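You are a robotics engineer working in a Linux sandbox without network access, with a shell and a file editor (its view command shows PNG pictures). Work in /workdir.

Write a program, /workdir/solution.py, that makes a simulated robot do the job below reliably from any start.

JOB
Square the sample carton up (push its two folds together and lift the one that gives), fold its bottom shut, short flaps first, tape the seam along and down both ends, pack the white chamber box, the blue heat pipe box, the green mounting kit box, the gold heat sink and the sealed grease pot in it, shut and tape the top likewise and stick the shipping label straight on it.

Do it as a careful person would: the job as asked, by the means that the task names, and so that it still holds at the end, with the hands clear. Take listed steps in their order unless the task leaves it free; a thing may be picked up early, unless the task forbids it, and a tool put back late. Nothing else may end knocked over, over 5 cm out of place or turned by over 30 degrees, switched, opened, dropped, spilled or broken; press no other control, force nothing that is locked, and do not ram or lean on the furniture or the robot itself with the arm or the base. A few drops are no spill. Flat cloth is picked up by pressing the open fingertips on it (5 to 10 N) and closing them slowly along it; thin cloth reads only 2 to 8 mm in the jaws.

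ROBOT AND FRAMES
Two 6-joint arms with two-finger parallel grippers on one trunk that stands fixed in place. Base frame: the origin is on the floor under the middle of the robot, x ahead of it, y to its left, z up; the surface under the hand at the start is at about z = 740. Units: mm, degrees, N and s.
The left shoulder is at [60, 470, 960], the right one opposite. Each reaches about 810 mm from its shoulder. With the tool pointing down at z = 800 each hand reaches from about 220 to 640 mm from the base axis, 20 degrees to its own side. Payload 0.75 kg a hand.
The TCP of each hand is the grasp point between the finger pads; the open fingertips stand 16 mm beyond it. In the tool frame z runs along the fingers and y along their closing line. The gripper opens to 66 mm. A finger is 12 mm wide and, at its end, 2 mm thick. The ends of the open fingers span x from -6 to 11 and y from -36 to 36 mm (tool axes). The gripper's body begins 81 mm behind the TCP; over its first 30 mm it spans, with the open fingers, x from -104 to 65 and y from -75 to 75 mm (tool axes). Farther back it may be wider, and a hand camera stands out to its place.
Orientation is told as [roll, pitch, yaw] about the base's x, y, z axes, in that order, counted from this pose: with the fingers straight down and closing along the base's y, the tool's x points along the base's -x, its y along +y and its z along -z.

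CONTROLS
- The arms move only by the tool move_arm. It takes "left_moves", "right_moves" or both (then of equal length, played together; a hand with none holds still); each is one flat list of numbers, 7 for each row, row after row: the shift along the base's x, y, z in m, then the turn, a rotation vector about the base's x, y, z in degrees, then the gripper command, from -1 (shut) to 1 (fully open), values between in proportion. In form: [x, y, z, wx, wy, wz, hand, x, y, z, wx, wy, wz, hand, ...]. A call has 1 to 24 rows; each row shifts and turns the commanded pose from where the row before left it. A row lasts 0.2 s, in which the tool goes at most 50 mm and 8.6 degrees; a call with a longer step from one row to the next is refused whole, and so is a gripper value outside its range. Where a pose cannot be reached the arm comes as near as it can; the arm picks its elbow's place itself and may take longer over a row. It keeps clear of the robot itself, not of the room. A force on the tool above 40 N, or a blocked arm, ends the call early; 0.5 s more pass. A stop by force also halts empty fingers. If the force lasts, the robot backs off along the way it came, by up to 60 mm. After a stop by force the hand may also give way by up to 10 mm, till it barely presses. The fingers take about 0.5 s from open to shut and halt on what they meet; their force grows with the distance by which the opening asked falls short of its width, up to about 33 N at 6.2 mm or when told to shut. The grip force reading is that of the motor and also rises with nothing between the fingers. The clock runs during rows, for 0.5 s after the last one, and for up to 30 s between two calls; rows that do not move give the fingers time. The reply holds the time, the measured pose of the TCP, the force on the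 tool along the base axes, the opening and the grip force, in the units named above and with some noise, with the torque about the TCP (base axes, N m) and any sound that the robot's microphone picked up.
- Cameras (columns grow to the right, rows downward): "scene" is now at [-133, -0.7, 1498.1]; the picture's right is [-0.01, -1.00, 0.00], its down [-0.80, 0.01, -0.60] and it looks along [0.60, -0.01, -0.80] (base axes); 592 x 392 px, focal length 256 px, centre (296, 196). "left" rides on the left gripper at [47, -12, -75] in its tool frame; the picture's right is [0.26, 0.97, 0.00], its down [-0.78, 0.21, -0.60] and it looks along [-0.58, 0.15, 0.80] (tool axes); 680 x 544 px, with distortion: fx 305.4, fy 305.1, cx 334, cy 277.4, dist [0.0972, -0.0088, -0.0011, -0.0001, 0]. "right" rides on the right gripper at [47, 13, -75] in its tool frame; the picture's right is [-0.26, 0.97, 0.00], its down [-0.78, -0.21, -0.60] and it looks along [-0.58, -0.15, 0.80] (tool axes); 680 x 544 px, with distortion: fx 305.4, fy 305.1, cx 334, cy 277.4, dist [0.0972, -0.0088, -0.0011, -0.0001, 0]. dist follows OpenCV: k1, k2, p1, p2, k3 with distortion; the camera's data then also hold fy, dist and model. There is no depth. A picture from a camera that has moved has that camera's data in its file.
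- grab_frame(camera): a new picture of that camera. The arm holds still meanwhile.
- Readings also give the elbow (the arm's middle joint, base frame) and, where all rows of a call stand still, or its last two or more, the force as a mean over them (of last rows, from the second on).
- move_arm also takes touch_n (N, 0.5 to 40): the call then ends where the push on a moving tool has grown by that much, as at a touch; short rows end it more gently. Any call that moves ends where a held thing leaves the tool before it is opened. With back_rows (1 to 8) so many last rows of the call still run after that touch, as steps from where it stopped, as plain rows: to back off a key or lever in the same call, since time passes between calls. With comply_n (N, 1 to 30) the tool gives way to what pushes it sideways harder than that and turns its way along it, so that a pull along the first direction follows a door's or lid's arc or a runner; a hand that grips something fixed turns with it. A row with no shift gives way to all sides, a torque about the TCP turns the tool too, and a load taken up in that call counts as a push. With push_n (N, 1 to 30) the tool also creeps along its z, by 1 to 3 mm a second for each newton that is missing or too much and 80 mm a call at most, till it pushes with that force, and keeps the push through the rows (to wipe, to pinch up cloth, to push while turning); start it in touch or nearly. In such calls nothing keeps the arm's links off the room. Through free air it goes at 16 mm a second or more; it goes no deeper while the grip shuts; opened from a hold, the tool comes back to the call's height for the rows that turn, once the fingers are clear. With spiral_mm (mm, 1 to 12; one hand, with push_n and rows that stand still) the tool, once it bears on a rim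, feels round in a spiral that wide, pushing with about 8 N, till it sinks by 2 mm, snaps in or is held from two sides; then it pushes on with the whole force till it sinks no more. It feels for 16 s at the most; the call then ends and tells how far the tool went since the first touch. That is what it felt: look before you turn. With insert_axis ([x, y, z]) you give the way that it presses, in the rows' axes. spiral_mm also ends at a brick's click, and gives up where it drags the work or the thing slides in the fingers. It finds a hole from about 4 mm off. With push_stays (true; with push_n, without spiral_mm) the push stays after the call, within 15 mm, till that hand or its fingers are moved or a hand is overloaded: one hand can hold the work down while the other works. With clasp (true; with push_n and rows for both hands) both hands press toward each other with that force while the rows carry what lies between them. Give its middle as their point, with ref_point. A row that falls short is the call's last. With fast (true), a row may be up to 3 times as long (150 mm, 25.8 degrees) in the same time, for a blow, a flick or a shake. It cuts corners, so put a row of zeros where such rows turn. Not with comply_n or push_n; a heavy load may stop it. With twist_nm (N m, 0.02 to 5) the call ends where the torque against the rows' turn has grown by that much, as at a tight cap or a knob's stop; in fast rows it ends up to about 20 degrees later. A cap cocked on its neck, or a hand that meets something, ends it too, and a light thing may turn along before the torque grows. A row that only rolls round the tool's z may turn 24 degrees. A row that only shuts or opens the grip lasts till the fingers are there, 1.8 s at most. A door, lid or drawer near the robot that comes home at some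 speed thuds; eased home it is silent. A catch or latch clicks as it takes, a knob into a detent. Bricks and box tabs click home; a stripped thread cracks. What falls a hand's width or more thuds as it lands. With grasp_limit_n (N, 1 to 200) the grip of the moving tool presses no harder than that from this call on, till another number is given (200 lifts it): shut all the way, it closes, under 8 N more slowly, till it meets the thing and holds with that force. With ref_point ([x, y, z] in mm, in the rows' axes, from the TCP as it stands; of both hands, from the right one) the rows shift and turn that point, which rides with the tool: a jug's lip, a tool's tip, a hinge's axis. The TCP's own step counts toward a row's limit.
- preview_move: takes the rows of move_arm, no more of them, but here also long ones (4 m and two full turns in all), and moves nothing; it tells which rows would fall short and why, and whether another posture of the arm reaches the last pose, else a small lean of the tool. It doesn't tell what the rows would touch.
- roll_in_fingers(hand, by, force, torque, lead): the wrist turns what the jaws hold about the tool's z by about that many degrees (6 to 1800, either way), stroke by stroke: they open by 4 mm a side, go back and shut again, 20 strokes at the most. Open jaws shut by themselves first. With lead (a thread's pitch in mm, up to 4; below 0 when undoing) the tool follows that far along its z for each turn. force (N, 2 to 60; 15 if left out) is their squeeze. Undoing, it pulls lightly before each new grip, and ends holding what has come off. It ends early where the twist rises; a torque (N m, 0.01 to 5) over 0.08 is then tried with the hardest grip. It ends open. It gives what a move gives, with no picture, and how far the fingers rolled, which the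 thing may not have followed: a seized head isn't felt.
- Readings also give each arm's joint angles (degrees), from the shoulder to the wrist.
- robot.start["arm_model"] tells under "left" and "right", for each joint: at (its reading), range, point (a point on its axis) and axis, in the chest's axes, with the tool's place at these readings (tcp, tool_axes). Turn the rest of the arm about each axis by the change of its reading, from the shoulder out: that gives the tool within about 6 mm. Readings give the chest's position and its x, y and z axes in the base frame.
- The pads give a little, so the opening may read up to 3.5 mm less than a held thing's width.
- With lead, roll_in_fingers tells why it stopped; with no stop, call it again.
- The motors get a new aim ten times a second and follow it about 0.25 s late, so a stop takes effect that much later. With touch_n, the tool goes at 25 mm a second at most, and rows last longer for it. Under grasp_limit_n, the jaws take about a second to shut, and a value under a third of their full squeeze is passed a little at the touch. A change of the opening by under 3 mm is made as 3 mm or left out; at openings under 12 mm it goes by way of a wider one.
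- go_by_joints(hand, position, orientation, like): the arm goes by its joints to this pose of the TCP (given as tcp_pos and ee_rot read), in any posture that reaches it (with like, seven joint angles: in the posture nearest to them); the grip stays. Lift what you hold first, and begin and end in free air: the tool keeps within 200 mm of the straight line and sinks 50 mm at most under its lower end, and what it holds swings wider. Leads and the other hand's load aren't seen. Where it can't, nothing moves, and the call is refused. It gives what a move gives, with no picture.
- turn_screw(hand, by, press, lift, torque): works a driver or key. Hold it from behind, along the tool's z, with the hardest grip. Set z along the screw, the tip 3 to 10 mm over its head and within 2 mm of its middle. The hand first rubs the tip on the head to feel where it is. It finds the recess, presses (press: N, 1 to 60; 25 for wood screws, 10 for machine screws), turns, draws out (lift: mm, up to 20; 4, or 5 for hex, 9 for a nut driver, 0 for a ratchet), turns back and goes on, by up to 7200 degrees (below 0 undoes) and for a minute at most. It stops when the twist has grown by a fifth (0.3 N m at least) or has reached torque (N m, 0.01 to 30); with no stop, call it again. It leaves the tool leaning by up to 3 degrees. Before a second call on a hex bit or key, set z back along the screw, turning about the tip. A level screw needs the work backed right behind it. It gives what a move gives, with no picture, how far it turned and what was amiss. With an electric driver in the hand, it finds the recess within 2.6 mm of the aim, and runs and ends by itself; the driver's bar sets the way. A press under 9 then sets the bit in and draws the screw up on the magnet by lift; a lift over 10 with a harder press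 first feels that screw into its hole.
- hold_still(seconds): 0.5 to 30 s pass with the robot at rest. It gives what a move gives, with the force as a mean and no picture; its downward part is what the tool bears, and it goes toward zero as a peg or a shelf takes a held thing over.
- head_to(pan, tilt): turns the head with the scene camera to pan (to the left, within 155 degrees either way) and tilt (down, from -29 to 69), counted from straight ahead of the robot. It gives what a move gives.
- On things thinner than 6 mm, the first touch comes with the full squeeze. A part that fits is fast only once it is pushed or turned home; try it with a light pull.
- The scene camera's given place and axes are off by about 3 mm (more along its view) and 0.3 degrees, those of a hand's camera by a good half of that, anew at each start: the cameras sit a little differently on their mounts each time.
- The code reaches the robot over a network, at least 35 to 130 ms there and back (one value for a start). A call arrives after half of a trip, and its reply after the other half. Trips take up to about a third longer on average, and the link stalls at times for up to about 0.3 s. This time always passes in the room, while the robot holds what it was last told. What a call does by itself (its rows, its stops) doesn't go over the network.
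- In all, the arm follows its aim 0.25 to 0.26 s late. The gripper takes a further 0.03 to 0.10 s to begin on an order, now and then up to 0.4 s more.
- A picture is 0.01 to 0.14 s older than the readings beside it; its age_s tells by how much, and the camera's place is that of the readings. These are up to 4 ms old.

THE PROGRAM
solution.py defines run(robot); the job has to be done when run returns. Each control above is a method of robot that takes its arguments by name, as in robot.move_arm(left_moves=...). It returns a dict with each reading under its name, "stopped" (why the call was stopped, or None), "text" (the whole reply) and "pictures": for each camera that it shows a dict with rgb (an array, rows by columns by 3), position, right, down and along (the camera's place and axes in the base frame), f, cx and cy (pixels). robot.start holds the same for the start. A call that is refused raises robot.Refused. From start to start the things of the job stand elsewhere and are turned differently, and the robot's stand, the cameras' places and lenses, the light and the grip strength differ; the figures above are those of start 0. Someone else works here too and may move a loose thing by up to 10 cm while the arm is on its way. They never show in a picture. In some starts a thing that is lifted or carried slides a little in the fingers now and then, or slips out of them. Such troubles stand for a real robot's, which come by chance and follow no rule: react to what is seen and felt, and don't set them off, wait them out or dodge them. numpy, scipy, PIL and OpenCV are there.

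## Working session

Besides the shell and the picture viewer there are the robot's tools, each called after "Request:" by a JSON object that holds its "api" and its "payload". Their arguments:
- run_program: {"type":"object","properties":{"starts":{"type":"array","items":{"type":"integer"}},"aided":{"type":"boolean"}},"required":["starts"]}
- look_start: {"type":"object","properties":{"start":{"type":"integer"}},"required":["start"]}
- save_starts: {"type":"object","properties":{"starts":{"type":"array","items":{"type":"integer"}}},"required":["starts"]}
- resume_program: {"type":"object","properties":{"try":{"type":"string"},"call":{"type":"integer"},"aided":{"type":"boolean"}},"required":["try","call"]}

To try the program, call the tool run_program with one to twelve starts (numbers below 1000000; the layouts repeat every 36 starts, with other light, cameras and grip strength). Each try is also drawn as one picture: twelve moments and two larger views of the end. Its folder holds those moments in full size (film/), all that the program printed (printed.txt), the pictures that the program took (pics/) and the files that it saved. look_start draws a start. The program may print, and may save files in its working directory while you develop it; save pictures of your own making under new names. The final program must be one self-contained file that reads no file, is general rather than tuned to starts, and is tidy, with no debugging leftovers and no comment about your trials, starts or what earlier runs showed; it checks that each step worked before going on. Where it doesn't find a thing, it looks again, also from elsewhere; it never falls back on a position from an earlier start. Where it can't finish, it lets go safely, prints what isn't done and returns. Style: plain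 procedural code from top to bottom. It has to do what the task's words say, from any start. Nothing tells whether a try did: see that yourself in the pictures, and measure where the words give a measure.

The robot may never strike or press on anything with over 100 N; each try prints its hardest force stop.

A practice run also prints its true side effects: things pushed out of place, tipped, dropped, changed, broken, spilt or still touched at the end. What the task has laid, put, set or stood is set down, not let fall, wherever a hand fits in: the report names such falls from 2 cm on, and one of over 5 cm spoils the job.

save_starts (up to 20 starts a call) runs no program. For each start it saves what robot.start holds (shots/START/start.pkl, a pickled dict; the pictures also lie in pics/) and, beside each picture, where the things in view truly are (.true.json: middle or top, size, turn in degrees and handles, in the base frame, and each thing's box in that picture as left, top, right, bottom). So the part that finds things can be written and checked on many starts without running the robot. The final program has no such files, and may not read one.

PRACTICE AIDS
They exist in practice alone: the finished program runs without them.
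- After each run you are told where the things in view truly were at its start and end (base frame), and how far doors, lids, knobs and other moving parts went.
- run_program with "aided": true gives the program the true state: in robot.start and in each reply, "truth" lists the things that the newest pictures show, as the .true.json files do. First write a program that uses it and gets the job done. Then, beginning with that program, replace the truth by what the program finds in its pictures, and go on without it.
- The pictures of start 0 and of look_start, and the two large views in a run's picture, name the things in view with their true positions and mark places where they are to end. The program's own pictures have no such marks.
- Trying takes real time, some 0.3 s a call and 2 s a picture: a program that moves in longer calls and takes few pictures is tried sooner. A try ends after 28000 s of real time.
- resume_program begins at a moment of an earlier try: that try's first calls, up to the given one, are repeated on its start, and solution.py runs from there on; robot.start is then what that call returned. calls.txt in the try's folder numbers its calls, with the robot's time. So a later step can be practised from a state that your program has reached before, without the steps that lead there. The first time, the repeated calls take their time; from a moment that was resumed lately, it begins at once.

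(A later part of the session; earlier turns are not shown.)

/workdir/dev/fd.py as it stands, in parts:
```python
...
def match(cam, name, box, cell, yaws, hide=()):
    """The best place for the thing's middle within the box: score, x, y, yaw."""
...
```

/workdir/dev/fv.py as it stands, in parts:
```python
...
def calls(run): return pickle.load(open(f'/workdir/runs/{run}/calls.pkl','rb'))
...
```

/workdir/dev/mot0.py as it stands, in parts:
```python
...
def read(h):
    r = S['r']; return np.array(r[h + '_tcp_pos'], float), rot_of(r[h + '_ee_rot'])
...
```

```bash
cd /workdir; cat > /tmp/a.py <<'E'
exec(open('/workdir/dev/fv.py').read())
C=calls('039_start23')
for i in list(range(78,96))+list(range(110,141)):
    name,kw,r,st,who=C[i-1]
    T={t['name']:t for t in r.get('truth',[])}
    n='blue heat pipe box' if i<87 else 'green mounting kit box' if i<119 else 'gold heat sink'
    t=T.get(n)
    print(i,name,len(kw.get('left_moves',[]))//7,r.get('time_s'),r.get('left_tcp_pos'),r.get('left_ee_rot'),r.get('left_width'),r.get('left_finger_force'),t and (t['centre'],t['yaw'],t['tilt']),who[:30], (r['stopped'] or '')[:40])
E
python3 /tmp/a.py; grep -c "left the tool" runs/03[0-9]_start*/log.txt | grep -v ':0'; grep  "left the tool" runs/03[0-8]_start*/log.txt | grep STOP | cut -c1-40,105-200
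```

```text
78 grab_frame 0 None None None None None ([329.0, 446.0, 814.0], 0.0, 1) look<move_good<set_aside 
79 move_arm 5 131.3 [331.7, 446.9, 778.2] [0.7, 1.7, -1.1] 33.3 33.6 ([329.0, 447.0, 768.0], 1.0, 0) set_down<move_good<set_aside 
80 move_arm 2 132.3 [331.4, 446.5, 771.7] [0.7, 1.8, -1.0] 33.3 33.2 ([329.0, 447.0, 761.0], 1.0, 0) set_down<move_good<set_aside 
81 move_arm 2 133.3 [331.7, 446.5, 768.8] [0.7, 1.8, -1.0] 33.3 32.6 ([329.0, 446.0, 758.0], 1.0, 0) land<set_down<move_good 
82 move_arm 2 134.4 [331.4, 446.6, 766.2] [0.7, 1.8, -1.0] 33.3 33.4 ([328.0, 447.0, 755.0], 1.0, 0) land<set_down<move_good 
83 move_arm 2 135.4 [331.4, 446.5, 763.8] [0.7, 1.8, -1.0] 33.3 32.8 ([328.0, 447.0, 753.0], 1.0, 0) land<set_down<move_good 
84 move_arm 2 136.4 [331.6, 446.5, 763.4] [0.7, 1.7, -1.0] 33.3 32.8 ([328.0, 446.0, 753.0], 1.0, 0) land<set_down<move_good 
85 move_arm 4 138.7 [331.4, 447.3, 760.8] [0.7, 1.7, -1.0] 46.5 0.0 ([329.0, 446.0, 753.0], 1.0, 0) jaws<set_down<move_good 
86 move_arm 5 140.3 [334.6, 447.4, 824.5] [0.7, 1.4, -1.2] 46.5 0.0 ([329.0, 446.0, 753.0], 1.0, 0) set_down<move_good<set_aside 
87 move_arm 13 144.4 [498.8, 124.5, 848.5] [-0.4, 1.7, -89.9] 66.1 0.0 ([497.0, 121.0, 755.0], -89.0, 0) travel_alone<travel<move_good 
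88 grab_frame 0 None None None None None ([497.0, 121.0, 755.0], -89.0, 0) look<close_look<move_good 
89 move_arm 4 146.0 [497.2, 119.7, 793.3] [-0.9, 2.1, -91.2] 66.1 0.0 ([497.0, 121.0, 755.0], -89.0, 0) move_good<set_aside<clear_tabl 
90 move_arm 5 147.6 [498.1, 119.3, 769.2] [-0.9, 2.0, -91.3] 66.1 0.0 ([497.0, 121.0, 755.0], -89.0, 0) move_good<set_aside<clear_tabl 
91 move_arm 4 149.2 [498.1, 119.3, 769.0] [-0.9, 2.1, -91.3] 44.2 33.3 ([497.0, 122.0, 755.0], -90.0, 0) jaws<move_good<set_aside 
92 move_arm 5 150.9 [499.8, 117.7, 836.1] [-0.6, 1.9, -91.2] 44.5 1.0 ([499.0, 120.0, 818.0], -90.0, 1) move_good<set_aside<clear_tabl 
93 move_arm 13 151.8 [501.1, 120.1, 845.2] [0.2, 1.3, -90.2] 0.0 25.5 ([499.0, 120.0, 755.0], -90.0, 0) travel_alone<travel<move_good stopped in row 1 (left hand): the held t
94 move_arm 4 153.2 [501.0, 119.2, 844.3] [0.0, 1.5, -90.4] 14.0 0.1 ([499.0, 120.0, 755.0], -90.0, 0) jaws<let_go<_run_code 
95 move_arm 0 154.7 [501.1, 119.0, 844.4] [0.1, 1.4, -90.4] 14.0 0.0 ([499.0, 120.0, 755.0], -90.0, 0) jaws<let_go<_run_code 
110 grab_frame 0 None None None None None ([453.0, 373.0, 818.0], 0.0, 1) look<move_good<set_aside 
111 move_arm 5 179.1 [455.4, 374.4, 782.8] [1.2, 1.5, -1.0] 44.2 32.9 ([453.0, 374.0, 772.0], 0.0, 1) set_down<move_good<set_aside 
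112 move_arm 2 180.2 [454.3, 374.5, 774.3] [1.2, 1.8, -1.0] 44.2 32.7 ([452.0, 374.0, 763.0], 0.0, 1) set_down<move_good<set_aside 
113 move_arm 2 181.2 [454.0, 374.6, 771.2] [1.3, 2.0, -1.0] 44.2 32.5 ([452.0, 374.0, 760.0], 0.0, 1) land<set_down<move_good 
114 move_arm 2 182.2 [453.9, 373.8, 768.4] [1.3, 2.0, -1.0] 44.2 32.7 ([452.0, 373.0, 757.0], 0.0, 1) land<set_down<move_good 
115 move_arm 2 183.2 [454.3, 373.6, 766.3] [1.2, 1.9, -1.0] 44.2 32.5 ([452.0, 373.0, 755.0], 0.0, 1) land<set_down<move_good 
116 move_arm 2 184.4 [454.9, 373.1, 766.3] [1.2, 1.7, -1.0] 44.2 32.5 ([453.0, 373.0, 755.0], 0.0, 1) land<set_down<move_good 
117 move_arm 4 187.1 [454.1, 373.0, 762.0] [1.1, 2.0, -1.1] 57.1 0.1 ([453.0, 373.0, 755.0], 0.0, 0) jaws<set_down<move_good 
118 move_arm 5 188.7 [458.4, 372.9, 830.2] [1.2, 1.2, -1.1] 57.1 0.0 ([453.0, 373.0, 755.0], 0.0, 0) set_down<move_good<set_aside 
119 move_arm 24 195.7 [562.9, 76.7, 837.3] [2.5, 43.1, -165.3] 66.1 0.0 ([586.0, 60.0, 755.0], 7.0, 0) travel_alone<travel<move_good 
120 move_arm 2 196.8 [561.5, 58.7, 840.2] [-2.5, 45.5, -174.5] 66.1 0.2 ([586.0, 60.0, 755.0], 7.0, 0) travel_alone<travel<move_good 
121 grab_frame 0 None None None None None ([586.0, 60.0, 755.0], 7.0, 0) look<close_look<move_good 
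122 move_arm 4 198.4 [574.8, 59.0, 791.8] [-2.3, 45.3, -174.5] 66.1 0.1 ([586.0, 60.0, 755.0], 7.0, 0) move_good<set_aside<clear_tabl 
123 move_arm 5 200.1 [580.3, 60.6, 769.7] [-2.4, 45.4, -174.5] 66.1 0.1 ([586.0, 60.0, 755.0], 7.0, 0) move_good<set_aside<clear_tabl 
124 move_arm 4 201.7 [580.9, 59.8, 769.8] [-2.2, 45.5, -174.4] 49.3 32.4 ([587.0, 60.0, 755.0], 7.0, 0) jaws<move_good<set_aside 
125 move_arm 5 203.3 [578.8, 62.0, 829.4] [-2.6, 44.8, -174.4] 49.3 32.7 ([585.0, 62.0, 815.0], 8.0, 1) move_good<set_aside<clear_tabl 
126 move_arm 24 205.8 [578.3, 144.8, 841.7] [16.7, 26.4, -122.6] 0.0 25.7 ([592.0, 103.0, 755.0], 21.0, 0) travel_alone<travel<move_good stopped in row 7 (left hand): the held t
127 move_arm 4 207.2 [578.5, 144.6, 841.7] [16.8, 26.4, -122.6] 14.0 0.1 ([592.0, 103.0, 755.0], 21.0, 0) jaws<let_go<_run_code 
128 move_arm 0 208.6 [578.4, 144.7, 841.5] [16.8, 26.4, -122.6] 14.0 0.0 ([592.0, 103.0, 755.0], 21.0, 0) jaws<let_go<_run_code 
129 move_arm 5 210.2 [555.0, 137.9, 888.1] [16.0, 26.4, -122.8] 14.0 0.0 ([592.0, 103.0, 755.0], 21.0, 0) draw_back<let_go<_run_code 
130 move_arm 19 214.7 [317.9, 378.6, 1057.8] [-4.0, -12.8, -0.4] 65.8 0.0 ([592.0, 103.0, 755.0], 21.0, 0) travel_alone<travel<park 
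131 go_by_joints 0 215.5 [316.9, 378.5, 1059.6] [-3.7, -12.7, -0.4] 65.8 0.0 ([592.0, 103.0, 755.0], 21.0, 0) jump<travel<park 
132 grab_frame 0 None None None None None ([592.0, 103.0, 755.0], 21.0, 0) look<overview<know 
133 move_arm 7 217.9 [297.6, 343.1, 974.1] [-2.7, 24.0, -27.1] 65.8 0.0 ([592.0, 103.0, 755.0], 21.0, 0) travel_alone<travel<view 
134 move_arm 1 218.9 [297.7, 343.0, 974.3] [-2.9, 24.0, -27.4] 65.8 0.1 ([592.0, 103.0, 755.0], 21.0, 0) jaws<view<seek 
135 grab_frame 0 None None None None None ([592.0, 103.0, 755.0], 21.0, 0) look<view<seek 
136 move_arm 11 225.2 [578.2, 104.6, 847.6] [2.1, -29.8, 8.5] 65.8 0.1 ([592.0, 103.0, 755.0], 21.0, 0) travel_alone<travel<move_good 
137 grab_frame 0 None None None None None ([592.0, 103.0, 755.0], 21.0, 0) look<close_look<move_good 
138 move_arm 4 226.9 [578.5, 104.2, 847.9] [2.0, -29.9, 8.5] 65.8 0.0 ([592.0, 103.0, 755.0], 21.0, 0) jaws<let_go<_run_code 
139 move_arm 0 228.3 [578.6, 103.8, 848.1] [2.0, -29.9, 8.5] 65.8 0.0 ([592.0, 103.0, 755.0], 21.0, 0) jaws<let_go<_run_code 
140 move_arm 5 229.9 [554.8, 98.9, 899.3] [1.9, -29.8, 8.8] 65.8 0.0 ([592.0, 103.0, 755.0], 21.0, 0) draw_back<let_go<_run_code 
runs/030_start13/log.txt:2
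runs/030_start3/log.txt:2
runs/033_start26/log.txt:2
runs/034_start26/log.txt:2
runs/036_start7/log.txt:2
runs/036_start8/log.txt:2
runs/038_start1/log.txt:2
runs/038_start16/log.txt:2
runs/039_start23/log.txt:4
runs/039_start29/log.txt:2
runs/030_start13/log.txt:96 STOP stoppedded  square_up<_run_code<_run_module_as_main
runs/030_start3/log.txt:62 STOP stopped d p move_good<set_aside<clear_table
runs/033_start26/log.txt:120 STOP stoppeanded square_up<_run_code<_run_module_as_main
runs/033_start26/log.txt:133 STOP stoppeanded square_up<_run_code<_run_module_as_main
runs/034_start26/log.txt:247 STOP stoppeded p move_good<pack<_run_code
runs/036_start7/log.txt:64 STOP stopped d p move_good<set_aside<clear_table
runs/036_start8/log.txt:92 STOP stopped d p move_good<set_aside<clear_table
runs/038_start1/log.txt:110 STOP stoppeded p travel_alone<travel<move_good
runs/038_start16/log.txt:116 STOP stoppeded p travel_alone<travel<move_good
```

```bash
cd /workdir; python3 dev/gl.py 039_start31 385 425; echo; python3 dev/gl.py 039_start31 555 590;
```

```text
385 cmd [94 -14 -8] 138 bel [107 -18 -18] 135 true [132 -2 -27] 129 piv 2 y-3 t93 c[3 -1] T -0.87 22.9 
386 cmd [94 -14 1] 138 bel [107 -18 -9] 135 true [132 -2 -18] 129 piv 2 y-3 t93 c[3 -1] T -0.83 22.9 
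387 cmd [94 -14 10] 138 bel [108 -18 0] 135 true [132 0 -8] 128 piv 3 y-3 t93 c[3 -1] T -0.89 22.9  rip
388 cmd [94 -14 19] 138 bel [102 -18 17] 137 true [126 0 8] 130 piv 3 y-3 t93 c[3 -1] T -0.44 22.9  rip
389 cmd [91 -15 30] 140 bel [88 -15 27] 140 true [107 4 22] 135 piv 2 y-2 t93 c[3 -1] T -0.09 22.4 
390 cmd [82 -14 40] 136 bel [82 -15 38] 136 true [101 2 34] 132 piv 2 y-3 t93 c[3 -1] T -0.18 22.4 
391 cmd [96 -15 21] 112 bel [95 -16 22] 113 true [105 6 29] 111 piv 3 y-6 t93 c[3 -1] T 0.08 21.8 
393 cmd [85 -26 -6] 92 bel [83 -27 2] 92 true [85 -7 14] 92 piv 3 y-59 t93 c[3 -1] T 0.13 21.8 
399 cmd [-24 -16 -12] 67 bel [-23 -16 -1] 68 true [-27 0 12] 67 piv 2 y4 t90 c[4 -2] T 0.04 21.8  snap, rip
401 cmd [-125 -16 -19] 39 bel [-124 -12 -7] 38 true [-134 9 6] 38 piv 3 y3 t89 c[5 -3] T 0.24 21.8  rip, rip, rip
402 cmd [-130 -16 -19] 39 bel [-131 -17 -22] 40 true [-143 3 -12] 40 piv 1 y1 t88 c[5 -3] T 0.28 21.8 
403 cmd [-127 -4 -14] 17 bel [-126 -8 -15] 18 true [-142 13 -10] 19 piv 2 y1 t87 c[5 -3] T 0.33 21.8 
405 cmd [-121 -4 -10] 17 bel [-126 -6 -14] 18 true [-141 9 -11] 19 piv 1 y1 t87 c[5 -3] T 0.56 21.8 
406 cmd [-117 -4 -8] 16 bel [-125 -5 -13] 18 true [-139 10 -10] 19 piv 2 y1 t87 c[5 -3] T 0.70 21.8 
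407 cmd [-111 -4 3] 13 bel [-122 -6 -6] 16 true [-140 9 -11] 19 piv 2 y1 t88 c[5 -3] T 0.90 22.0  rip
409 cmd [-108 -4 -10] 17 bel [-120 -4 -11] 18 true [-140 9 -16] 22 piv 1 y1 t89 c[5 -3] T 0.59 22.2 
411 cmd [-105 -4 -24] 21 bel [-118 -5 -25] 23 true [-140 6 -30] 27 piv 1 y1 t90 c[5 -3] T 0.75 22.2  rip
413 cmd [-102 -4 -35] 24 bel [-116 -5 -38] 26 true [-140 2 -44] 31 piv -0 y-0 t90 c[5 -3] T 0.80 22.2  rip
415 cmd [-102 -4 -35] 24 bel [-114 -5 -38] 26 true [-141 0 -47] 32 piv -1 y-0 t91 c[5 -3] T 0.75 22.4 
416 cmd [-98 -4 -35] 29 bel [-111 -4 -37] 31 true [-142 -1 -45] 38 piv -1 y-1 t91 c[5 -3] T 0.80 22.7  snap, rip
417 cmd [-94 -4 -37] 35 bel [-110 -5 -39] 37 true [-142 -3 -45] 44 piv -2 y-2 t91 c[6 -2] T 0.87 22.7  snap, rip
418 cmd [-91 -4 -39] 40 bel [-108 -4 -39] 42 true [-143 -1 -44] 50 piv -1 y-2 t90 c[6 -2] T 0.79 23.1  snap
419 cmd [-145 -4 34] 42 bel [-147 -5 34] 43 true [-181 -4 30] 51 piv -3 y-3 t91 c[6 -2] T 0.23 23.1 

555 cmd [93 -17 11] 138 bel [106 -20 3] 135 true [133 2 -7] 128 piv 4 y-4 t93 c[2 -2] T -0.86 23.1 
556 cmd [93 -16 20] 138 bel [100 -19 19] 137 true [126 3 9] 131 piv 4 y-4 t94 c[2 -2] T -0.33 22.9  rip
557 cmd [90 -17 31] 140 bel [88 -17 28] 140 true [110 7 21] 135 piv 3 y-3 t94 c[3 -3] T -0.16 22.7 
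558 cmd [81 -17 41] 136 bel [79 -16 40] 136 true [100 8 35] 132 piv 3 y-3 t94 c[3 -3] T -0.19 22.4 
559 cmd [93 -16 23] 113 bel [91 -17 22] 113 true [104 7 31] 112 piv 3 y-6 t94 c[3 -3] T 0.01 21.8 
561 cmd [83 -27 -6] 92 bel [83 -28 1] 93 true [88 -4 14] 92 piv 3 y-53 t93 c[3 -3] T 0.09 21.8 
567 cmd [-25 -22 -12] 68 bel [-23 -23 -2] 68 true [-25 -3 12] 67 piv 2 y5 t90 c[4 -3] T -0.05 21.8  snap
569 cmd [-126 -21 -19] 39 bel [-128 -20 -12] 40 true [-137 0 0] 39 piv 2 y3 t88 c[4 -3] T 0.30 21.8  rip, rip, rip
570 cmd [-131 -22 -19] 39 bel [-131 -23 -19] 40 true [-144 -1 -10] 41 piv 2 y1 t87 c[4 -3] T 0.28 21.8 
571 cmd [-127 -7 -14] 17 bel [-125 -8 -13] 18 true [-139 15 -7] 19 piv 2 y1 t86 c[4 -3] T 0.30 21.8 
573 cmd [-121 -7 -10] 16 bel [-123 -6 -4] 17 true [-137 15 -1] 17 piv 3 y3 t86 c[4 -3] T 0.35 21.8 
574 cmd [-117 -7 -8] 16 bel [-119 -6 -1] 16 true [-132 16 4] 17 piv 3 y3 t87 c[4 -3] T 0.19 21.8 
575 cmd [-113 -7 -6] 15 bel [-118 -6 2] 16 true [-132 15 4] 17 piv 3 y3 t86 c[4 -3] T 0.29 21.8 
576 cmd [-109 -7 -3] 15 bel [-109 -7 7] 15 true [-122 15 12] 15 piv 3 y2 t87 c[4 -3] T 0.02 21.8 
577 cmd [-105 -7 -1] 15 bel [-104 -7 6] 15 true [-118 16 10] 16 piv 3 y2 t86 c[4 -3] T 0.05 21.8 
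578 cmd [-101 -7 2] 15 bel [-100 -8 7] 15 true [-114 13 10] 16 piv 2 y2 t86 c[4 -3] T 0.11 21.8 
579 cmd [-97 -7 4] 15 bel [-97 -8 7] 15 true [-110 13 10] 16 piv 2 y2 t86 c[4 -3] T 0.23 21.8 
580 cmd [-93 -7 6] 15 bel [-92 -10 7] 16 true [-106 12 11] 16 piv 2 y2 t86 c[4 -3] T 0.29 21.8 
581 cmd [-89 -7 9] 15 bel [-88 -9 8] 16 true [-101 14 11] 17 piv 2 y2 t86 c[4 -3] T 0.35 21.8 
582 cmd [-85 -7 11] 15 bel [-85 -9 11] 16 true [-97 13 16] 16 piv 2 y2 t86 c[4 -3] T 0.35 21.8  snap
583 cmd [-81 -7 14] 15 bel [-79 -9 14] 16 true [-92 14 18] 16 piv 2 y2 t86 c[4 -3] T 0.33 21.8 
584 cmd [-77 -7 16] 15 bel [-75 -9 16] 16 true [-88 13 19] 17 piv 2 y2 t86 c[4 -3] T 0.34 21.8 
585 cmd [-73 -7 18] 15 bel [-71 -9 18] 16 true [-85 15 23] 16 piv 3 y2 t86 c[4 -3] T 0.30 21.8 
586 cmd [-69 -7 21] 15 bel [-67 -9 20] 16 true [-80 12 25] 16 piv 2 y2 t86 c[4 -3] T 0.33 21.8 
587 cmd [-69 -7 61] 15 bel [-66 -10 60] 16 true [-79 11 63] 17 piv 2 y1 t86 c[4 -3] T 0.32 21.8 
```

```bash
cd /workdir; python3 dev/gl.py 039_start31 186 204; echo; python3 dev/gl.py 039_start31 470 490; echo; python3 dev/gl.py 039_start1 458 476; echo;  python3 dev/gl.py 039_start11 368 386; echo; python3 dev/gl.py 039_start19 392 423; grep -E "held|carton|laid" runs/039_start31/log.txt | tail -32 | cut -c1-140
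```

```text
186 cmd [90 -16 16] 140 bel [104 -17 4] 137 true [136 0 -11] 128 piv 2 y-4 t93 c[-2 -1] T -0.94 23.3  rip
187 cmd [90 -16 25] 140 bel [96 -16 26] 139 true [125 4 11] 131 piv 3 y-3 t93 c[-2 -1] T -0.17 23.3  rip
188 cmd [87 -15 36] 142 bel [86 -16 33] 141 true [109 3 24] 137 piv 2 y-2 t93 c[-2 -1] T -0.12 22.4 
189 cmd [78 -15 46] 138 bel [77 -18 41] 138 true [100 1 36] 133 piv 2 y-2 t93 c[-2 -1] T -0.11 22.4 
190 cmd [94 -15 23] 113 bel [91 -15 21] 113 true [105 6 28] 112 piv 3 y-6 t93 c[-2 -1] T -0.10 21.8 
192 cmd [83 -26 -6] 92 bel [80 -25 3] 93 true [87 -4 14] 93 piv 4 y-48 t93 c[-2 -1] T 0.11 21.8  rip
198 cmd [-24 -19 -12] 67 bel [-22 -19 0] 67 true [-21 1 12] 67 piv 3 y6 t91 c[-2 -3] T -0.21 21.8  rip, rip, rip
200 cmd [-125 -19 -19] 39 bel [-124 -16 -5] 38 true [-127 -2 8] 37 piv 1 y1 t88 c[-2 -3] T -0.09 21.8  rip, rip, rip
201 cmd [-130 -19 -19] 39 bel [-133 -20 -22] 40 true [-139 -5 -11] 41 piv -0 y-2 t86 c[-2 -3] T 0.26 21.8 
202 cmd [-127 -6 -14] 15 bel [-128 -7 -18] 16 true [-137 9 -13] 17 piv -0 y-1 t85 c[-2 -3] T 0.32 21.8 
204 cmd [-121 -6 -10] 15 bel [-126 -6 -15] 16 true [-136 13 -14] 18 piv 2 y1 t86 c[-2 -3] T 0.53 21.8 

470 cmd [90 -16 2] 138 bel [105 -21 -8] 135 true [133 -2 -22] 127 piv 3 y-4 t93 c[2 -1] T -0.95 23.3 
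471 cmd [90 -16 10] 138 bel [105 -20 0] 135 true [133 -2 -16] 126 piv 3 y-4 t93 c[2 -1] T -0.93 23.3  rip
472 cmd [90 -16 19] 138 bel [104 -21 8] 135 true [132 -3 -6] 127 piv 3 y-4 t93 c[2 -1] T -0.95 23.5 
473 cmd [90 -16 24] 138 bel [103 -22 13] 135 true [132 -2 -3] 126 piv 3 y-5 t93 c[2 -1] T -0.99 23.5 
474 cmd [90 -15 28] 138 bel [95 -20 29] 137 true [123 1 12] 129 piv 3 y-5 t94 c[2 -1] T -0.25 23.5  rip
475 cmd [82 -15 38] 134 bel [81 -17 37] 134 true [98 4 33] 130 piv 3 y-3 t93 c[2 -1] T -0.20 22.2 
476 cmd [94 -15 24] 112 bel [92 -18 24] 112 true [101 4 32] 111 piv 3 y-6 t93 c[2 -1] T 0.06 21.8 
478 cmd [85 -27 -6] 92 bel [84 -28 3] 93 true [87 -8 14] 92 piv 3 y-59 t93 c[2 -1] T 0.11 21.8 
484 cmd [-24 -22 -12] 67 bel [-23 -21 0] 67 true [-25 -3 12] 67 piv 3 y7 t91 c[2 -1] T -0.04 21.8  snap, rip
486 cmd [-125 -22 -19] 39 bel [-121 -19 -3] 38 true [-128 -3 9] 37 piv 2 y2 t89 c[3 -2] T -0.23 21.8  rip, rip, rip
487 cmd [-130 -22 -19] 39 bel [-130 -24 -20] 40 true [-140 -7 -10] 41 piv 1 y1 t88 c[3 -2] T 0.25 21.8 
488 cmd [-127 -7 -14] 17 bel [-127 -8 -16] 18 true [-139 10 -11] 19 piv 2 y1 t87 c[3 -2] T 0.40 21.8 
490 cmd [-121 -7 -10] 16 bel [-126 -8 -10] 17 true [-140 5 -10] 19 piv 1 y1 t88 c[3 -2] T 0.54 21.8 

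458 cmd [99 -19 24] 140 bel [112 -22 13] 137 true [131 -1 -5] 129 piv 3 y-3 t93 c[4 1] T -0.89 23.5 
459 cmd [99 -19 29] 140 bel [108 -21 27] 139 true [125 0 9] 131 piv 3 y-3 t94 c[4 1] T -0.39 23.5  rip
460 cmd [99 -19 33] 140 bel [99 -20 29] 139 true [106 10 24] 137 piv 5 y-6 t94 c[4 1] T -0.13 22.0 
461 cmd [91 -19 43] 136 bel [92 -19 41] 136 true [98 12 38] 133 piv 5 y-7 t94 c[4 1] T -0.25 22.0 
462 cmd [111 -19 21] 110 bel [110 -20 22] 110 true [112 11 24] 109 piv 5 y-16 t96 c[4 1] T 0.03 21.8 
464 cmd [85 -37 -6] 92 bel [84 -35 9] 92 true [80 -4 14] 93 piv 7 y-71 t97 c[4 1] T 0.10 21.8  rip
470 cmd [-24 -21 -12] 67 bel [-15 -15 7] 65 true [-20 1 11] 66 piv 4 y9 t93 c[4 1] T -0.44 21.8  rip, rip, rip
472 cmd [-125 -22 -19] 39 bel [-116 -17 2] 36 true [-119 -8 9] 35 piv 2 y2 t89 c[4 1] T -0.77 22.0  rip, rip, rip
473 cmd [-130 -22 -19] 39 bel [-121 -18 0] 36 true [-122 -7 10] 34 piv 2 y2 t90 c[4 1] T -0.75 22.0 
474 cmd [-134 -21 -19] 39 bel [-135 -21 -14] 40 true [-144 -10 -13] 40 piv 1 y2 t90 c[4 1] T 0.21 21.5 
475 cmd [-131 -7 -14] 18 bel [-131 -9 -15] 19 true [-139 2 -15] 20 piv 1 y1 t89 c[4 1] T 0.32 21.8 

368 cmd [91 -4 37] 143 bel [105 -8 27] 139 true [135 3 -9] 128 piv 2 y-3 t92 c[-2 -3] T -0.96 24.4 
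369 cmd [91 -5 41] 143 bel [104 -9 29] 139 true [134 3 -8] 128 piv 2 y-3 t92 c[-2 -3] T -0.98 24.6 
370 cmd [91 -4 45] 143 bel [97 -6 47] 142 true [125 7 10] 130 piv 2 y-3 t93 c[-2 -3] T -0.11 24.4  rip
371 cmd [83 -4 54] 139 bel [82 -5 54] 139 true [110 8 22] 128 piv 2 y-2 t93 c[-2 -3] T -0.20 24.1 
372 cmd [80 -4 44] 120 bel [78 -5 45] 120 true [90 17 36] 117 piv 4 y-9 t94 c[-2 -3] T -0.12 22.1 
374 cmd [81 -28 -5] 93 bel [78 -24 13] 94 true [72 -14 13] 97 piv 3 y-24 t93 c[-2 -3] T 0.26 22.1  rip, rip
380 cmd [-29 -14 -13] 69 bel [-21 -6 10] 67 true [-17 -17 11] 66 piv -2 y-4 t90 c[-2 -3] T -0.61 21.8  rip, rip, rip
382 cmd [-129 -14 -22] 41 bel [-121 -10 -4] 38 true [-109 -18 9] 33 piv -3 y-3 t89 c[-2 -3] T -0.70 23.0 
383 cmd [-134 -14 -22] 41 bel [-124 -10 -4] 38 true [-111 -16 9] 32 piv -3 y-3 t89 c[-2 -3] T -0.80 23.0 
384 cmd [-138 -15 -22] 41 bel [-130 -10 -5] 38 true [-116 -17 11] 31 piv -3 y-3 t89 c[-2 -3] T -0.77 23.0  snap
385 cmd [-142 -14 -22] 41 bel [-140 -11 -7] 39 true [-126 -17 9] 32 piv -2 y-3 t88 c[-2 -3] T -0.31 23.0 
386 cmd [-146 -15 -22] 41 bel [-145 -16 -22] 41 true [-147 -20 -24] 41 piv -3 y-5 t87 c[-2 -3] T 0.15 21.7 

392 cmd [84 -4 51] 145 bel [95 -6 38] 142 true [132 3 -10] 125 piv 2 y-5 t91 c[3 0] T -0.87 26.0 
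393 cmd [84 -3 55] 145 bel [91 -3 54] 143 true [126 10 8] 127 piv 3 y-5 t92 c[3 0] T -0.32 26.0  rip
394 cmd [75 -3 65] 141 bel [74 -3 62] 140 true [102 12 25] 127 piv 3 y-6 t93 c[3 0] T -0.18 25.1 
395 cmd [70 -3 53] 122 bel [71 -3 52] 122 true [89 20 36] 115 piv 5 y-13 t94 c[3 0] T -0.00 23.2 
397 cmd [75 -31 -4] 95 bel [73 -27 13] 96 true [64 -7 13] 98 piv 6 y-36 t96 c[3 0] T 0.26 22.3  rip
403 cmd [-38 -9 -15] 71 bel [-32 0 10] 70 true [-29 -8 12] 69 piv -2 y-4 t90 c[3 0] T -0.38 21.7  rip, rip, rip
405 cmd [-136 -9 -27] 43 bel [-127 -6 -10] 40 true [-100 -18 11] 30 piv -5 y-6 t89 c[3 0] T -0.77 23.9  rip
406 cmd [-141 -9 -27] 43 bel [-131 -6 -10] 41 true [-104 -20 9] 30 piv -5 y-7 t89 c[3 0] T -0.69 23.9 
407 cmd [-145 -9 -27] 43 bel [-135 -5 -10] 40 true [-107 -19 10] 30 piv -5 y-7 t89 c[3 0] T -0.70 23.9 
408 cmd [-149 -10 -27] 43 bel [-140 -6 -10] 41 true [-113 -22 9] 30 piv -6 y-7 t89 c[3 0] T -0.67 23.9 
409 cmd [-153 -10 -27] 43 bel [-144 -6 -11] 41 true [-117 -20 9] 31 piv -6 y-7 t89 c[3 0] T -0.66 23.9 
410 cmd [-157 -10 -27] 43 bel [-149 -6 -11] 41 true [-120 -20 11] 30 piv -5 y-7 t89 c[3 0] T -0.61 23.9 
411 cmd [-161 -9 -27] 43 bel [-161 -7 -15] 42 true [-132 -24 5] 32 piv -6 y-7 t88 c[3 0] T -0.18 23.9 
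412 cmd [-165 -10 -27] 43 bel [-160 -7 -16] 42 true [-153 -24 -17] 40 piv -6 y-8 t88 c[3 0] T -0.30 21.7  snap
413 cmd [-169 -10 -27] 43 bel [-160 -8 -17] 42 true [-152 -23 -16] 39 piv -6 y-9 t87 c[3 0] T -0.42 21.7 
414 cmd [-173 -10 -27] 43 bel [-160 -8 -17] 41 true [-151 -23 -17] 39 piv -7 y-9 t87 c[3 0] T -0.50 21.7 
415 cmd [-177 -9 -27] 43 bel [-163 -8 -17] 41 true [-154 -21 -16] 39 piv -6 y-8 t88 c[3 0] T -0.52 22.0 
416 cmd [-181 -9 -27] 43 bel [-167 -8 -16] 41 true [-156 -16 -16] 39 piv -5 y-6 t89 c[3 0] T -0.46 22.0 
417 cmd [-185 -9 -27] 43 bel [-173 -8 -17] 41 true [-159 -14 -15] 38 piv -4 y-4 t91 c[3 0] T -0.44 22.3 
418 cmd [-189 -10 -27] 43 bel [-176 -7 -17] 41 true [-161 -5 -15] 37 piv -2 y-3 t92 c[3 0] T -0.50 22.3 
419 cmd [-193 -10 -27] 43 bel [-180 -8 -18] 41 true [-163 -2 -15] 37 piv -0 y-1 t93 c[3 0] T -0.54 22.3 
420 cmd [-197 -10 -27] 43 bel [-182 -8 -18] 41 true [-165 1 -14] 36 piv 0 y1 t94 c[3 0] T -0.51 22.3 
421 cmd [-201 -9 -27] 43 bel [-187 -7 -18] 41 true [-167 5 -14] 35 piv 1 y2 t95 c[3 0] T -0.56 22.6 
422 cmd [-205 -9 -27] 43 bel [-188 -8 -19] 41 true [-167 7 -13] 35 piv 2 y3 t96 c[3 0] T -0.56 22.9 
423 cmd [-205 -9 13] 43 bel [-207 -11 11] 44 true [-198 47 1] 43 piv 15 y21 t105 c[3 0] T 0.20 22.0 
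356 carton [358 9 -21 91] [45 48] 0.97 err [-2 3 1] -1 [49 50 89 89]
357 carton [358 8 -21 91] [45 48] 0.77 err [-2 3 1] -1 [49 50 89 89]
366 held [-60 -14 -8 -0] 0.11 22 err(e a z) [13 -6 4]
370 held [-62 -15 -8 -0.5] 0.11 22 err(e a z) [-13 -10 -11]
394 held [-62 -15 -6 0.3] 0.04 22 err(e a z) [-5 -9 -12]
400 held [-62 -15 -6 0.1] 0.1 22 err(e a z) [0 -10 -13]
404 held [-60 -14 -6 -0.3] 0.09 22 err(e a z) [8 -11 -6]
408 held [-61 -15 -8 -4] 0.07 22 err(e a z) [8 -11 -6]
410 held [-61 -14 -9 -4] 0.08 22 err(e a z) [8 -9 -7]
412 held [-61 -14 -10 -5] 0.11 22 err(e a z) [7 -9 -7]
414 held [-61 -14 -12 -5] 0.17 22 err(e a z) [8 -8 -8]
422 laid srrrrsrrrrrrrsrsrs 23
431 carton [361 6 -21 91] [88 90] 0.94 err [-1 2 1] -1 [90 90 90 90]
440 carton [361 6 -21 91] [88 90] 0.93 err [-1 2 1] -1 [90 90 90 90]
449 held [-63 -16 -9 -0.2] 0.13 22 err(e a z) [14 -8 4]
453 held [-64 -15 -9 -0.7] 0.11 22 err(e a z) [-13 -11 -10]
479 held [-65 -15 -8 0.8] 0.04 22 err(e a z) [-4 -10 -11]
485 held [-66 -14 -8 0.4] 0.09 22 err(e a z) [1 -10 -11]
489 held [-65 -14 -8 -0.8] 0.1 22 err(e a z) [8 -11 -6]
493 held [-65 -14 -10 -4] 0.08 22 err(e a z) [9 -11 -7]
495 held [-64 -13 -12 -4] 0.11 22 err(e a z) [8 -9 -5]
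497 held [-63 -12 -13 -5] 0.12 22 err(e a z) [8 -7 -7]
499 held [-62 -11 -14 -5] 0.15 22 err(e a z) [6 -5 -5]
507 laid srrrrsrrrrrrrsrsrs 24
516 carton [363 4 -21 91] [87 90] 0.96 err [0 3 1] -1 [90 90 90 90]
525 carton [363 4 -21 91] [87 90] 0.95 err [0 3 1] -1 [90 90 90 90]
534 held [-61 -15 -8 -0.2] 0.11 22 err(e a z) [13 -6 3]
538 held [-64 -16 -8 -1.8] 0.12 22 err(e a z) [-15 -11 -10]
562 held [-64 -16 -8 0.2] 0.05 22 err(e a z) [-6 -10 -13]
568 held [-64 -16 -8 -0] 0.09 22 err(e a z) [1 -11 -13]
572 held [-63 -15 -8 -0.8] 0.11 22 err(e a z) [8 -13 -7]
586 TROUBLE the roller did not find the end of the carton @ roll_until<down_near_end<lay_tape<tape_seam<tape_top
```

```bash
cd /workdir; python3 dev/gl.py 039_start25 184 212; grep -E "held|carton|laid" runs/039_start25/log.txt | tail -22 | cut -c1-140; echo; python3 dev/gl.py 039_start13 378 400; cat > /tmp/b.py <<'E'
import subprocess,re,glob,sys
for d in sorted(glob.glob('/workdir/runs/%s_start*'%sys.argv[1])):
    run=d.split('/')[-1]; out=subprocess.run(['python3','/workdir/dev/gl.py',run,'1','999'],capture_output=True,text=True).stdout.splitlines()
    rows=[]
    for l in out:
        m=re.match(r'(\d+) cmd \[(\S+) (\S+) (\S+)\] (\S+) bel \[(\S+) (\S+) (\S+)\] (\S+) true \[(\S+) (\S+) (\S+)\] (\S+) piv (\S+) .* T (\S+) (\S+) ?(.*)',l)
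        if m: rows.append([float(v) for v in m.groups()[:-1]]+[m.groups()[-1]])
    for i,r in enumerate(rows[:-2]):
        if 88<r[4]<100 and r[3]<2 and rows[i+1][4]<76 and rows[i+1][1]<0:
            s=f'{run[9:]:>3} {r[0]:.0f} '
            for q in rows[i:i+3]: s+=f'| cy {q[2]:3.0f} y {q[10]:3.0f} piv {q[13]:2.0f} bz {q[7]:3.0f} lag {q[7]-q[3]:2.0f} T {q[14]:5.2f} w{q[15]:.1f} {"".join(w[0] for w in q[16].split()):4}'
            print(s)
E
python3 /tmp/b.py 039
```

```text
184 cmd [94 22 36] 144 bel [110 17 23] 141 true [139 6 -17] 128 piv -4 y10 t90 c[-7 -3] T -0.78 25.0  rip
185 cmd [91 22 47] 146 bel [108 16 34] 143 true [139 7 -11] 128 piv -4 y10 t90 c[-7 -3] T -1.05 25.5 
186 cmd [91 21 51] 146 bel [108 17 41] 143 true [139 7 -6] 128 piv -4 y10 t90 c[-7 -3] T -0.90 25.5 
187 cmd [91 21 55] 146 bel [106 17 50] 144 true [133 5 6] 130 piv -4 y9 t90 c[-7 -3] T -0.62 25.5  rip
188 cmd [91 22 59] 146 bel [97 18 57] 146 true [105 18 36] 140 piv -1 y4 t91 c[-7 -3] T -0.16 22.5 
189 cmd [81 21 69] 142 bel [84 20 63] 142 true [95 19 41] 136 piv -2 y4 t91 c[-7 -3] T -0.14 22.5 
190 cmd [105 21 32] 112 bel [108 18 29] 112 true [123 36 14] 108 piv 4 y-11 t94 c[-7 -3] T 0.05 22.0 
192 cmd [85 -18 -6] 92 bel [101 -19 21] 89 true [120 9 10] 85 piv 9 y58 t99 c[-7 -3] T -0.41 22.0 
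193 cmd [110 -19 0] 104 bel [117 -16 19] 104 true [121 9 11] 103 piv 9 y-34 t99 c[-7 -3] T 0.08 21.8 
194 cmd [111 -19 35] 110 bel [114 -23 34] 110 true [116 7 26] 110 piv 7 y-20 t97 c[-7 -3] T 0.02 21.8 
196 cmd [85 -29 -6] 92 bel [83 -27 16] 93 true [75 -7 13] 96 piv 7 y-46 t96 c[-7 -3] T 0.48 22.0  rip
199 cmd [85 -1 35] 96 bel [87 -5 34] 96 true [81 10 22] 99 piv 3 y-17 t93 c[-7 -3] T 0.09 21.8 
200 cmd [111 -1 41] 110 bel [113 -5 40] 110 true [108 12 29] 112 piv 4 y-10 t94 c[-7 -3] T -0.15 21.8 
202 cmd [85 -17 -6] 92 bel [82 -14 19] 93 true [59 -19 13] 101 piv -0 y-2 t90 c[-7 -3] T 0.64 22.8  rip
205 cmd [85 -17 41] 96 bel [88 -20 40] 96 true [81 4 25] 99 piv 6 y-32 t96 c[-7 -3] T 0.07 21.8 
206 cmd [111 -17 41] 110 bel [113 -20 41] 110 true [104 3 30] 113 piv 6 y-14 t96 c[-7 -3] T -0.17 21.8 
208 cmd [85 -22 -6] 92 bel [82 -18 20] 93 true [59 -23 13] 101 piv 1 y-5 t90 c[-7 -3] T 0.60 22.8  rip
211 cmd [85 -20 41] 96 bel [87 -25 40] 96 true [78 0 25] 100 piv 7 y-36 t97 c[-7 -3] T 0.12 21.8 
212 cmd [85 -20 81] 96 bel [90 -24 80] 96 true [82 1 64] 99 piv 7 y-35 t97 c[-7 -3] T 0.05 21.8 
39 carton [379 -131 -77 2] [2 -1] 1 err  [0 0 0 -0]
91 carton [379 -131 -77 2] [2 -1] 1 err [3 0 0] -0 [0 0 0 -0]
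100 carton [360 -114 -89 2] [0 -1] 0.98 err [2 0 0] 0 [0 0 0 -0]
118 carton [361 -55 -89 86] [0 0] 0.86 err [4 -4 0] -1 [0.1 0 0 -0]
119 carton [361 -54 -89 86] [0 0] 0.87 err [4 -3 0] -1 [0.1 0 0 -0]
130 carton [361 0 -90 90] [0 1] 0.9 err [5 0 1] 0 [0.1 0 0 -0]
139 carton [361 -1 -90 89] [-4 2] 0.97 err [7 -2 1] 0 [0.1 0 90 93]
140 carton [361 -1 -90 89] [-4 2] 0.97 err [7 -2 1] 0 [0.1 0 90 93]
148 carton [343 -49 -24 90] [0 0] 0.8 err [6 0 1] 1 [1 0.3 90 93]
154 carton [341 -52 -25 88] [52 50] 0.9 err [8 0 1] 0 [52 51 90 93]
155 carton [341 -52 -25 88] [53 50] 0.74 err [8 0 1] 0 [52 51 90 93]
164 held [-52 -14 16 0.1] 0.07 22 err(e a z) [9 0 0]
168 held [-50 -13 21 0.4] 0.08 22 err(e a z) [2 5 3]
197 held [-42 -13 24 -2.3] 0.06 22 err(e a z) [4 -1 15]
203 held [-42 -12 29 -2.5] 0.07 23 err(e a z) [9 7 15]
209 held [-42 -12 35 -2.1] 0.05 23 err(e a z) [9 9 16]
226 carton [342 -52 -25 88] [90 90] 0.94 err [8 0 1] 0 [90 90 91 93]
235 held [-52 -15 29 -0] 0.02 22 err(e a z) [5 1 -1]
239 held [-42 -14 35 1.5] 0.05 22 err(e a z) [9 8 11]
255 carton [343 -54 -25 88] [90 90] 0.94 err [8 0 1] 0 [90 90 91 93]
264 held [-52 -14 41 -0.1] 0.03 22 err(e a z) [0 2 -2]

378 cmd [94 -11 21] 146 bel [111 -15 10] 143 true [133 4 -23] 132 piv 4 y-5 t95 c[-2 -4] T -0.85 24.1 
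379 cmd [94 -11 32] 146 bel [111 -15 19] 143 true [132 4 -13] 132 piv 4 y-5 t94 c[-2 -4] T -0.86 24.1  rip
380 cmd [94 -11 43] 146 bel [102 -11 45] 145 true [120 6 14] 135 piv 3 y-4 t95 c[-2 -4] T -0.14 23.9  rip
381 cmd [91 -11 55] 148 bel [96 -11 51] 147 true [109 8 26] 139 piv 3 y-3 t95 c[-2 -4] T -0.13 23.2 
382 cmd [81 -11 64] 144 bel [80 -11 61] 144 true [95 9 36] 136 piv 3 y-3 t95 c[-2 -4] T -0.17 23.0 
383 cmd [101 -10 26] 115 bel [101 -10 24] 115 true [113 9 16] 110 piv 3 y-5 t94 c[-2 -4] T -0.09 21.8 
385 cmd [85 -20 -6] 92 bel [104 -24 -7] 89 true [131 -2 -10] 81 piv 3 y14 t92 c[-2 -4] T -0.78 23.2  rip
386 cmd [114 -20 0] 104 bel [117 -20 -2] 104 true [132 8 -11] 98 piv 6 y-32 t95 c[-2 -4] T -0.02 22.3 
387 cmd [109 -20 26] 112 bel [111 -21 24] 112 true [122 7 16] 108 piv 5 y-14 t95 c[-2 -4] T -0.05 22.0  rip
389 cmd [83 -29 -6] 92 bel [100 -32 -7] 90 true [132 -3 -11] 80 piv 6 y29 t94 c[-2 -4] T -0.74 23.6  rip
390 cmd [114 -28 0] 104 bel [115 -31 -3] 104 true [133 5 -13] 98 piv 8 y-43 t98 c[-2 -4] T -0.11 22.1 
391 cmd [112 -28 31] 111 bel [113 -30 29] 111 true [125 6 17] 106 piv 8 y-24 t98 c[-2 -4] T 0.03 22.0 
393 cmd [83 -36 -6] 92 bel [99 -39 -7] 90 true [132 -1 -14] 80 piv 9 y40 t98 c[-2 -4] T -0.76 23.6 
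394 cmd [114 -36 0] 104 bel [117 -38 -3] 104 true [131 5 -16] 98 piv 10 y-50 t99 c[-2 -4] T -0.11 22.1 
395 cmd [112 -35 31] 111 bel [113 -38 27] 111 true [123 4 13] 107 piv 10 y-30 t99 c[-2 -4] T 0.05 22.0 
397 cmd [83 -40 -6] 92 bel [100 -43 -7] 90 true [135 -1 -18] 80 piv 10 y46 t99 c[-2 -4] T -0.74 23.2  rip, rip
398 cmd [114 -40 0] 104 bel [117 -43 -2] 104 true [132 4 -17] 98 piv 11 y-54 t101 c[-2 -4] T -0.14 22.1 
399 cmd [114 -40 40] 104 bel [116 -42 40] 104 true [129 5 24] 99 piv 11 y-48 t101 c[-2 -4] T 0.10 21.6 
  1 270 | cy -30 y -10 piv  3 bz   9 lag 15 T  0.19 w21.8 r   | cy -20 y  -4 piv  2 bz   6 lag 18 T -0.22 w21.8 rrr | cy -19 y  -9 piv  0 bz   0 lag 19 T -0.76 w22.0 rrr 
  1 464 | cy -37 y  -4 piv  7 bz   9 lag 15 T  0.10 w21.8 r   | cy -21 y   1 piv  4 bz   7 lag 19 T -0.44 w21.8 rrr | cy -22 y  -8 piv  2 bz   2 lag 21 T -0.77 w22.0 rrr 
 11 180 | cy -18 y  -1 piv  4 bz  14 lag 20 T  0.22 w20.7 r   | cy -11 y   2 piv  1 bz   9 lag 22 T -0.26 w20.8 rrr | cy -10 y   2 piv  0 bz  -5 lag 18 T -0.92 w22.0 rr  
 11 374 | cy -28 y -14 piv  3 bz  13 lag 18 T  0.26 w22.1 rr  | cy -14 y -17 piv -2 bz  10 lag 23 T -0.61 w21.8 rrr | cy -14 y -18 piv -3 bz  -4 lag 18 T -0.70 w23.0     
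 11 458 | cy -13 y   0 piv  3 bz  14 lag 19 T  0.19 w20.8 r   | cy  -6 y   1 piv  1 bz   9 lag 22 T -0.49 w20.9 rrr | cy  -6 y   0 piv -0 bz  -2 lag 20 T -0.89 w21.8 rrr 
 13 182 | cy  -5 y  -8 piv -1 bz  10 lag 16 T  0.18 w21.8 r   | cy   0 y  -1 piv -0 bz   9 lag 24 T -0.49 w21.8 rrr | cy   0 y   0 piv -1 bz -13 lag 14 T -0.72 w23.9 rr  
 13 448 | cy -29 y   6 piv  9 bz  19 lag 24 T  0.28 w21.8 rr  | cy  -2 y   1 piv -1 bz  10 lag 24 T -0.50 w21.8 rrr | cy  -2 y   3 piv -1 bz -10 lag 17 T -0.64 w23.8 rr  
 18 243 | cy -18 y  -6 piv  3 bz   8 lag 14 T  0.22 w21.7 r   | cy -11 y  -6 piv  2 bz   6 lag 18 T -0.29 w21.7 rrr | cy -12 y  -7 piv  1 bz  -1 lag 18 T -0.83 w22.2 rrr 
 18 438 | cy -22 y  -6 piv  4 bz   8 lag 14 T  0.18 w21.7 r   | cy -14 y  -7 piv  2 bz   7 lag 19 T -0.09 w21.7 rrr | cy -14 y -13 piv  1 bz   1 lag 20 T -0.59 w21.8 rr  
 19 194 | cy -29 y   2 piv  8 bz  16 lag 20 T  0.33 w21.7 rr  | cy  -8 y  -2 piv -1 bz   9 lag 24 T -0.41 w21.7 rrr | cy  -8 y  -3 piv -2 bz -11 lag 17 T -0.69 w23.6 rr  
 19 397 | cy -31 y  -7 piv  6 bz  13 lag 17 T  0.26 w22.3 r   | cy  -9 y  -8 piv -2 bz  10 lag 25 T -0.38 w21.7 rrr | cy  -9 y -18 piv -5 bz -10 lag 17 T -0.77 w23.9 r   
 19 477 | cy -31 y  -4 piv  6 bz  13 lag 17 T  0.25 w22.3 r   | cy -12 y  -8 piv -1 bz  10 lag 25 T -0.33 w21.7 rrr | cy -12 y -10 piv -2 bz -10 lag 18 T -0.68 w23.2 rr  
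 28 224 | cy -31 y  -1 piv  7 bz  12 lag 17 T  0.21 w21.6 r   | cy -10 y   1 piv  0 bz  10 lag 24 T -0.44 w21.8 rrr | cy -10 y  -1 piv -1 bz -11 lag 14 T -0.67 w23.2 rrr 
 28 311 | cy -25 y  -1 piv  5 bz  13 lag 19 T  0.18 w20.7 r   | cy -13 y   1 piv  2 bz   9 lag 23 T -0.45 w20.7 rrr | cy  38 y   0 piv  0 bz  27 lag  0 T  0.22 w20.7 r   
 28 377 | cy -12 y  -3 piv  1 bz  12 lag 18 T  0.15 w21.6 r   | cy  -6 y   1 piv  0 bz  10 lag 24 T -0.40 w21.6 rrr | cy  -6 y   1 piv -1 bz  -8 lag 17 T -0.65 w23.0 rr  
 28 575 | cy -34 y   0 piv  7 bz  13 lag 17 T  0.27 w21.6 r   | cy -18 y   3 piv  3 bz  11 lag 25 T -0.34 w21.6 rrr | cy -18 y   0 piv  2 bz  -8 lag 17 T -0.76 w23.0 rrr 
 29 222 | cy -23 y -10 piv  2 bz   8 lag 14 T  0.22 w21.6 r   | cy -19 y  -5 piv  2 bz   2 lag 14 T -0.30 w21.6 rrr | cy -19 y  -8 piv  1 bz  -4 lag 16 T -0.78 w22.4 rrr 
 29 423 | cy -21 y  -7 piv  3 bz   2 lag  8 T  0.27 w22.0 rr  | cy -14 y  -2 piv  3 bz   4 lag 16 T -0.39 w21.6 rrr | cy -14 y  -3 piv  2 bz -14 lag  5 T -0.78 w23.2 rr  
 30 197 | cy -20 y  -5 piv  4 bz  11 lag 17 T  0.22 w20.8 r   | cy -12 y  -2 piv  1 bz   6 lag 19 T -0.33 w20.7 rrr | cy -12 y  -4 piv  1 bz  -6 lag 17 T -0.80 w21.4 rr  
 30 405 | cy -15 y  -5 piv  3 bz   8 lag  8 T  0.52 w22.6 r   | cy -13 y -11 piv  2 bz   8 lag 21 T -0.68 w21.9 rr  | cy -14 y  -9 piv  2 bz -21 lag  2 T -0.77 w24.6 rrr 
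 31 192 | cy -26 y  -4 piv  4 bz   3 lag  9 T  0.11 w21.8 r   | cy -19 y   1 piv  3 bz   0 lag 12 T -0.21 w21.8 rrr | cy -19 y  -2 piv  1 bz  -5 lag 14 T -0.09 w21.8 rrr 
 31 393 | cy -26 y  -7 piv  3 bz   2 lag  8 T  0.13 w21.8     | cy -16 y   0 piv  2 bz  -1 lag 11 T  0.04 w21.8 sr  | cy -16 y   9 piv  3 bz  -7 lag 12 T  0.24 w21.8 rrr 
 31 478 | cy -27 y  -8 piv  3 bz   3 lag  9 T  0.11 w21.8     | cy -22 y  -3 piv  3 bz   0 lag 12 T -0.04 w21.8 sr  | cy -22 y  -3 piv  2 bz  -3 lag 16 T -0.23 w21.8 rrr 
 31 561 | cy -27 y  -4 piv  3 bz   1 lag  7 T  0.09 w21.8     | cy -22 y  -3 piv  2 bz  -2 lag 10 T -0.05 w21.8 s   | cy -21 y   0 piv  2 bz -12 lag  7 T  0.30 w21.8 rrr 
  8 264 | cy -27 y   2 piv  7 bz  12 lag 16 T  0.24 w21.7 rr  | cy -14 y  -2 piv  3 bz   8 lag 22 T -0.30 w21.7 rrr | cy -14 y  -8 piv -1 bz  -9 lag 16 T -0.66 w23.2 rr  
  8 463 | cy -31 y  -8 piv  6 bz   6 lag  9 T  0.48 w22.4 rr  | cy -29 y -10 piv  5 bz   9 lag 23 T -0.59 w21.7 rrr | cy -29 y -12 piv  4 bz -21 lag  2 T -0.87 w24.7 rr  
```

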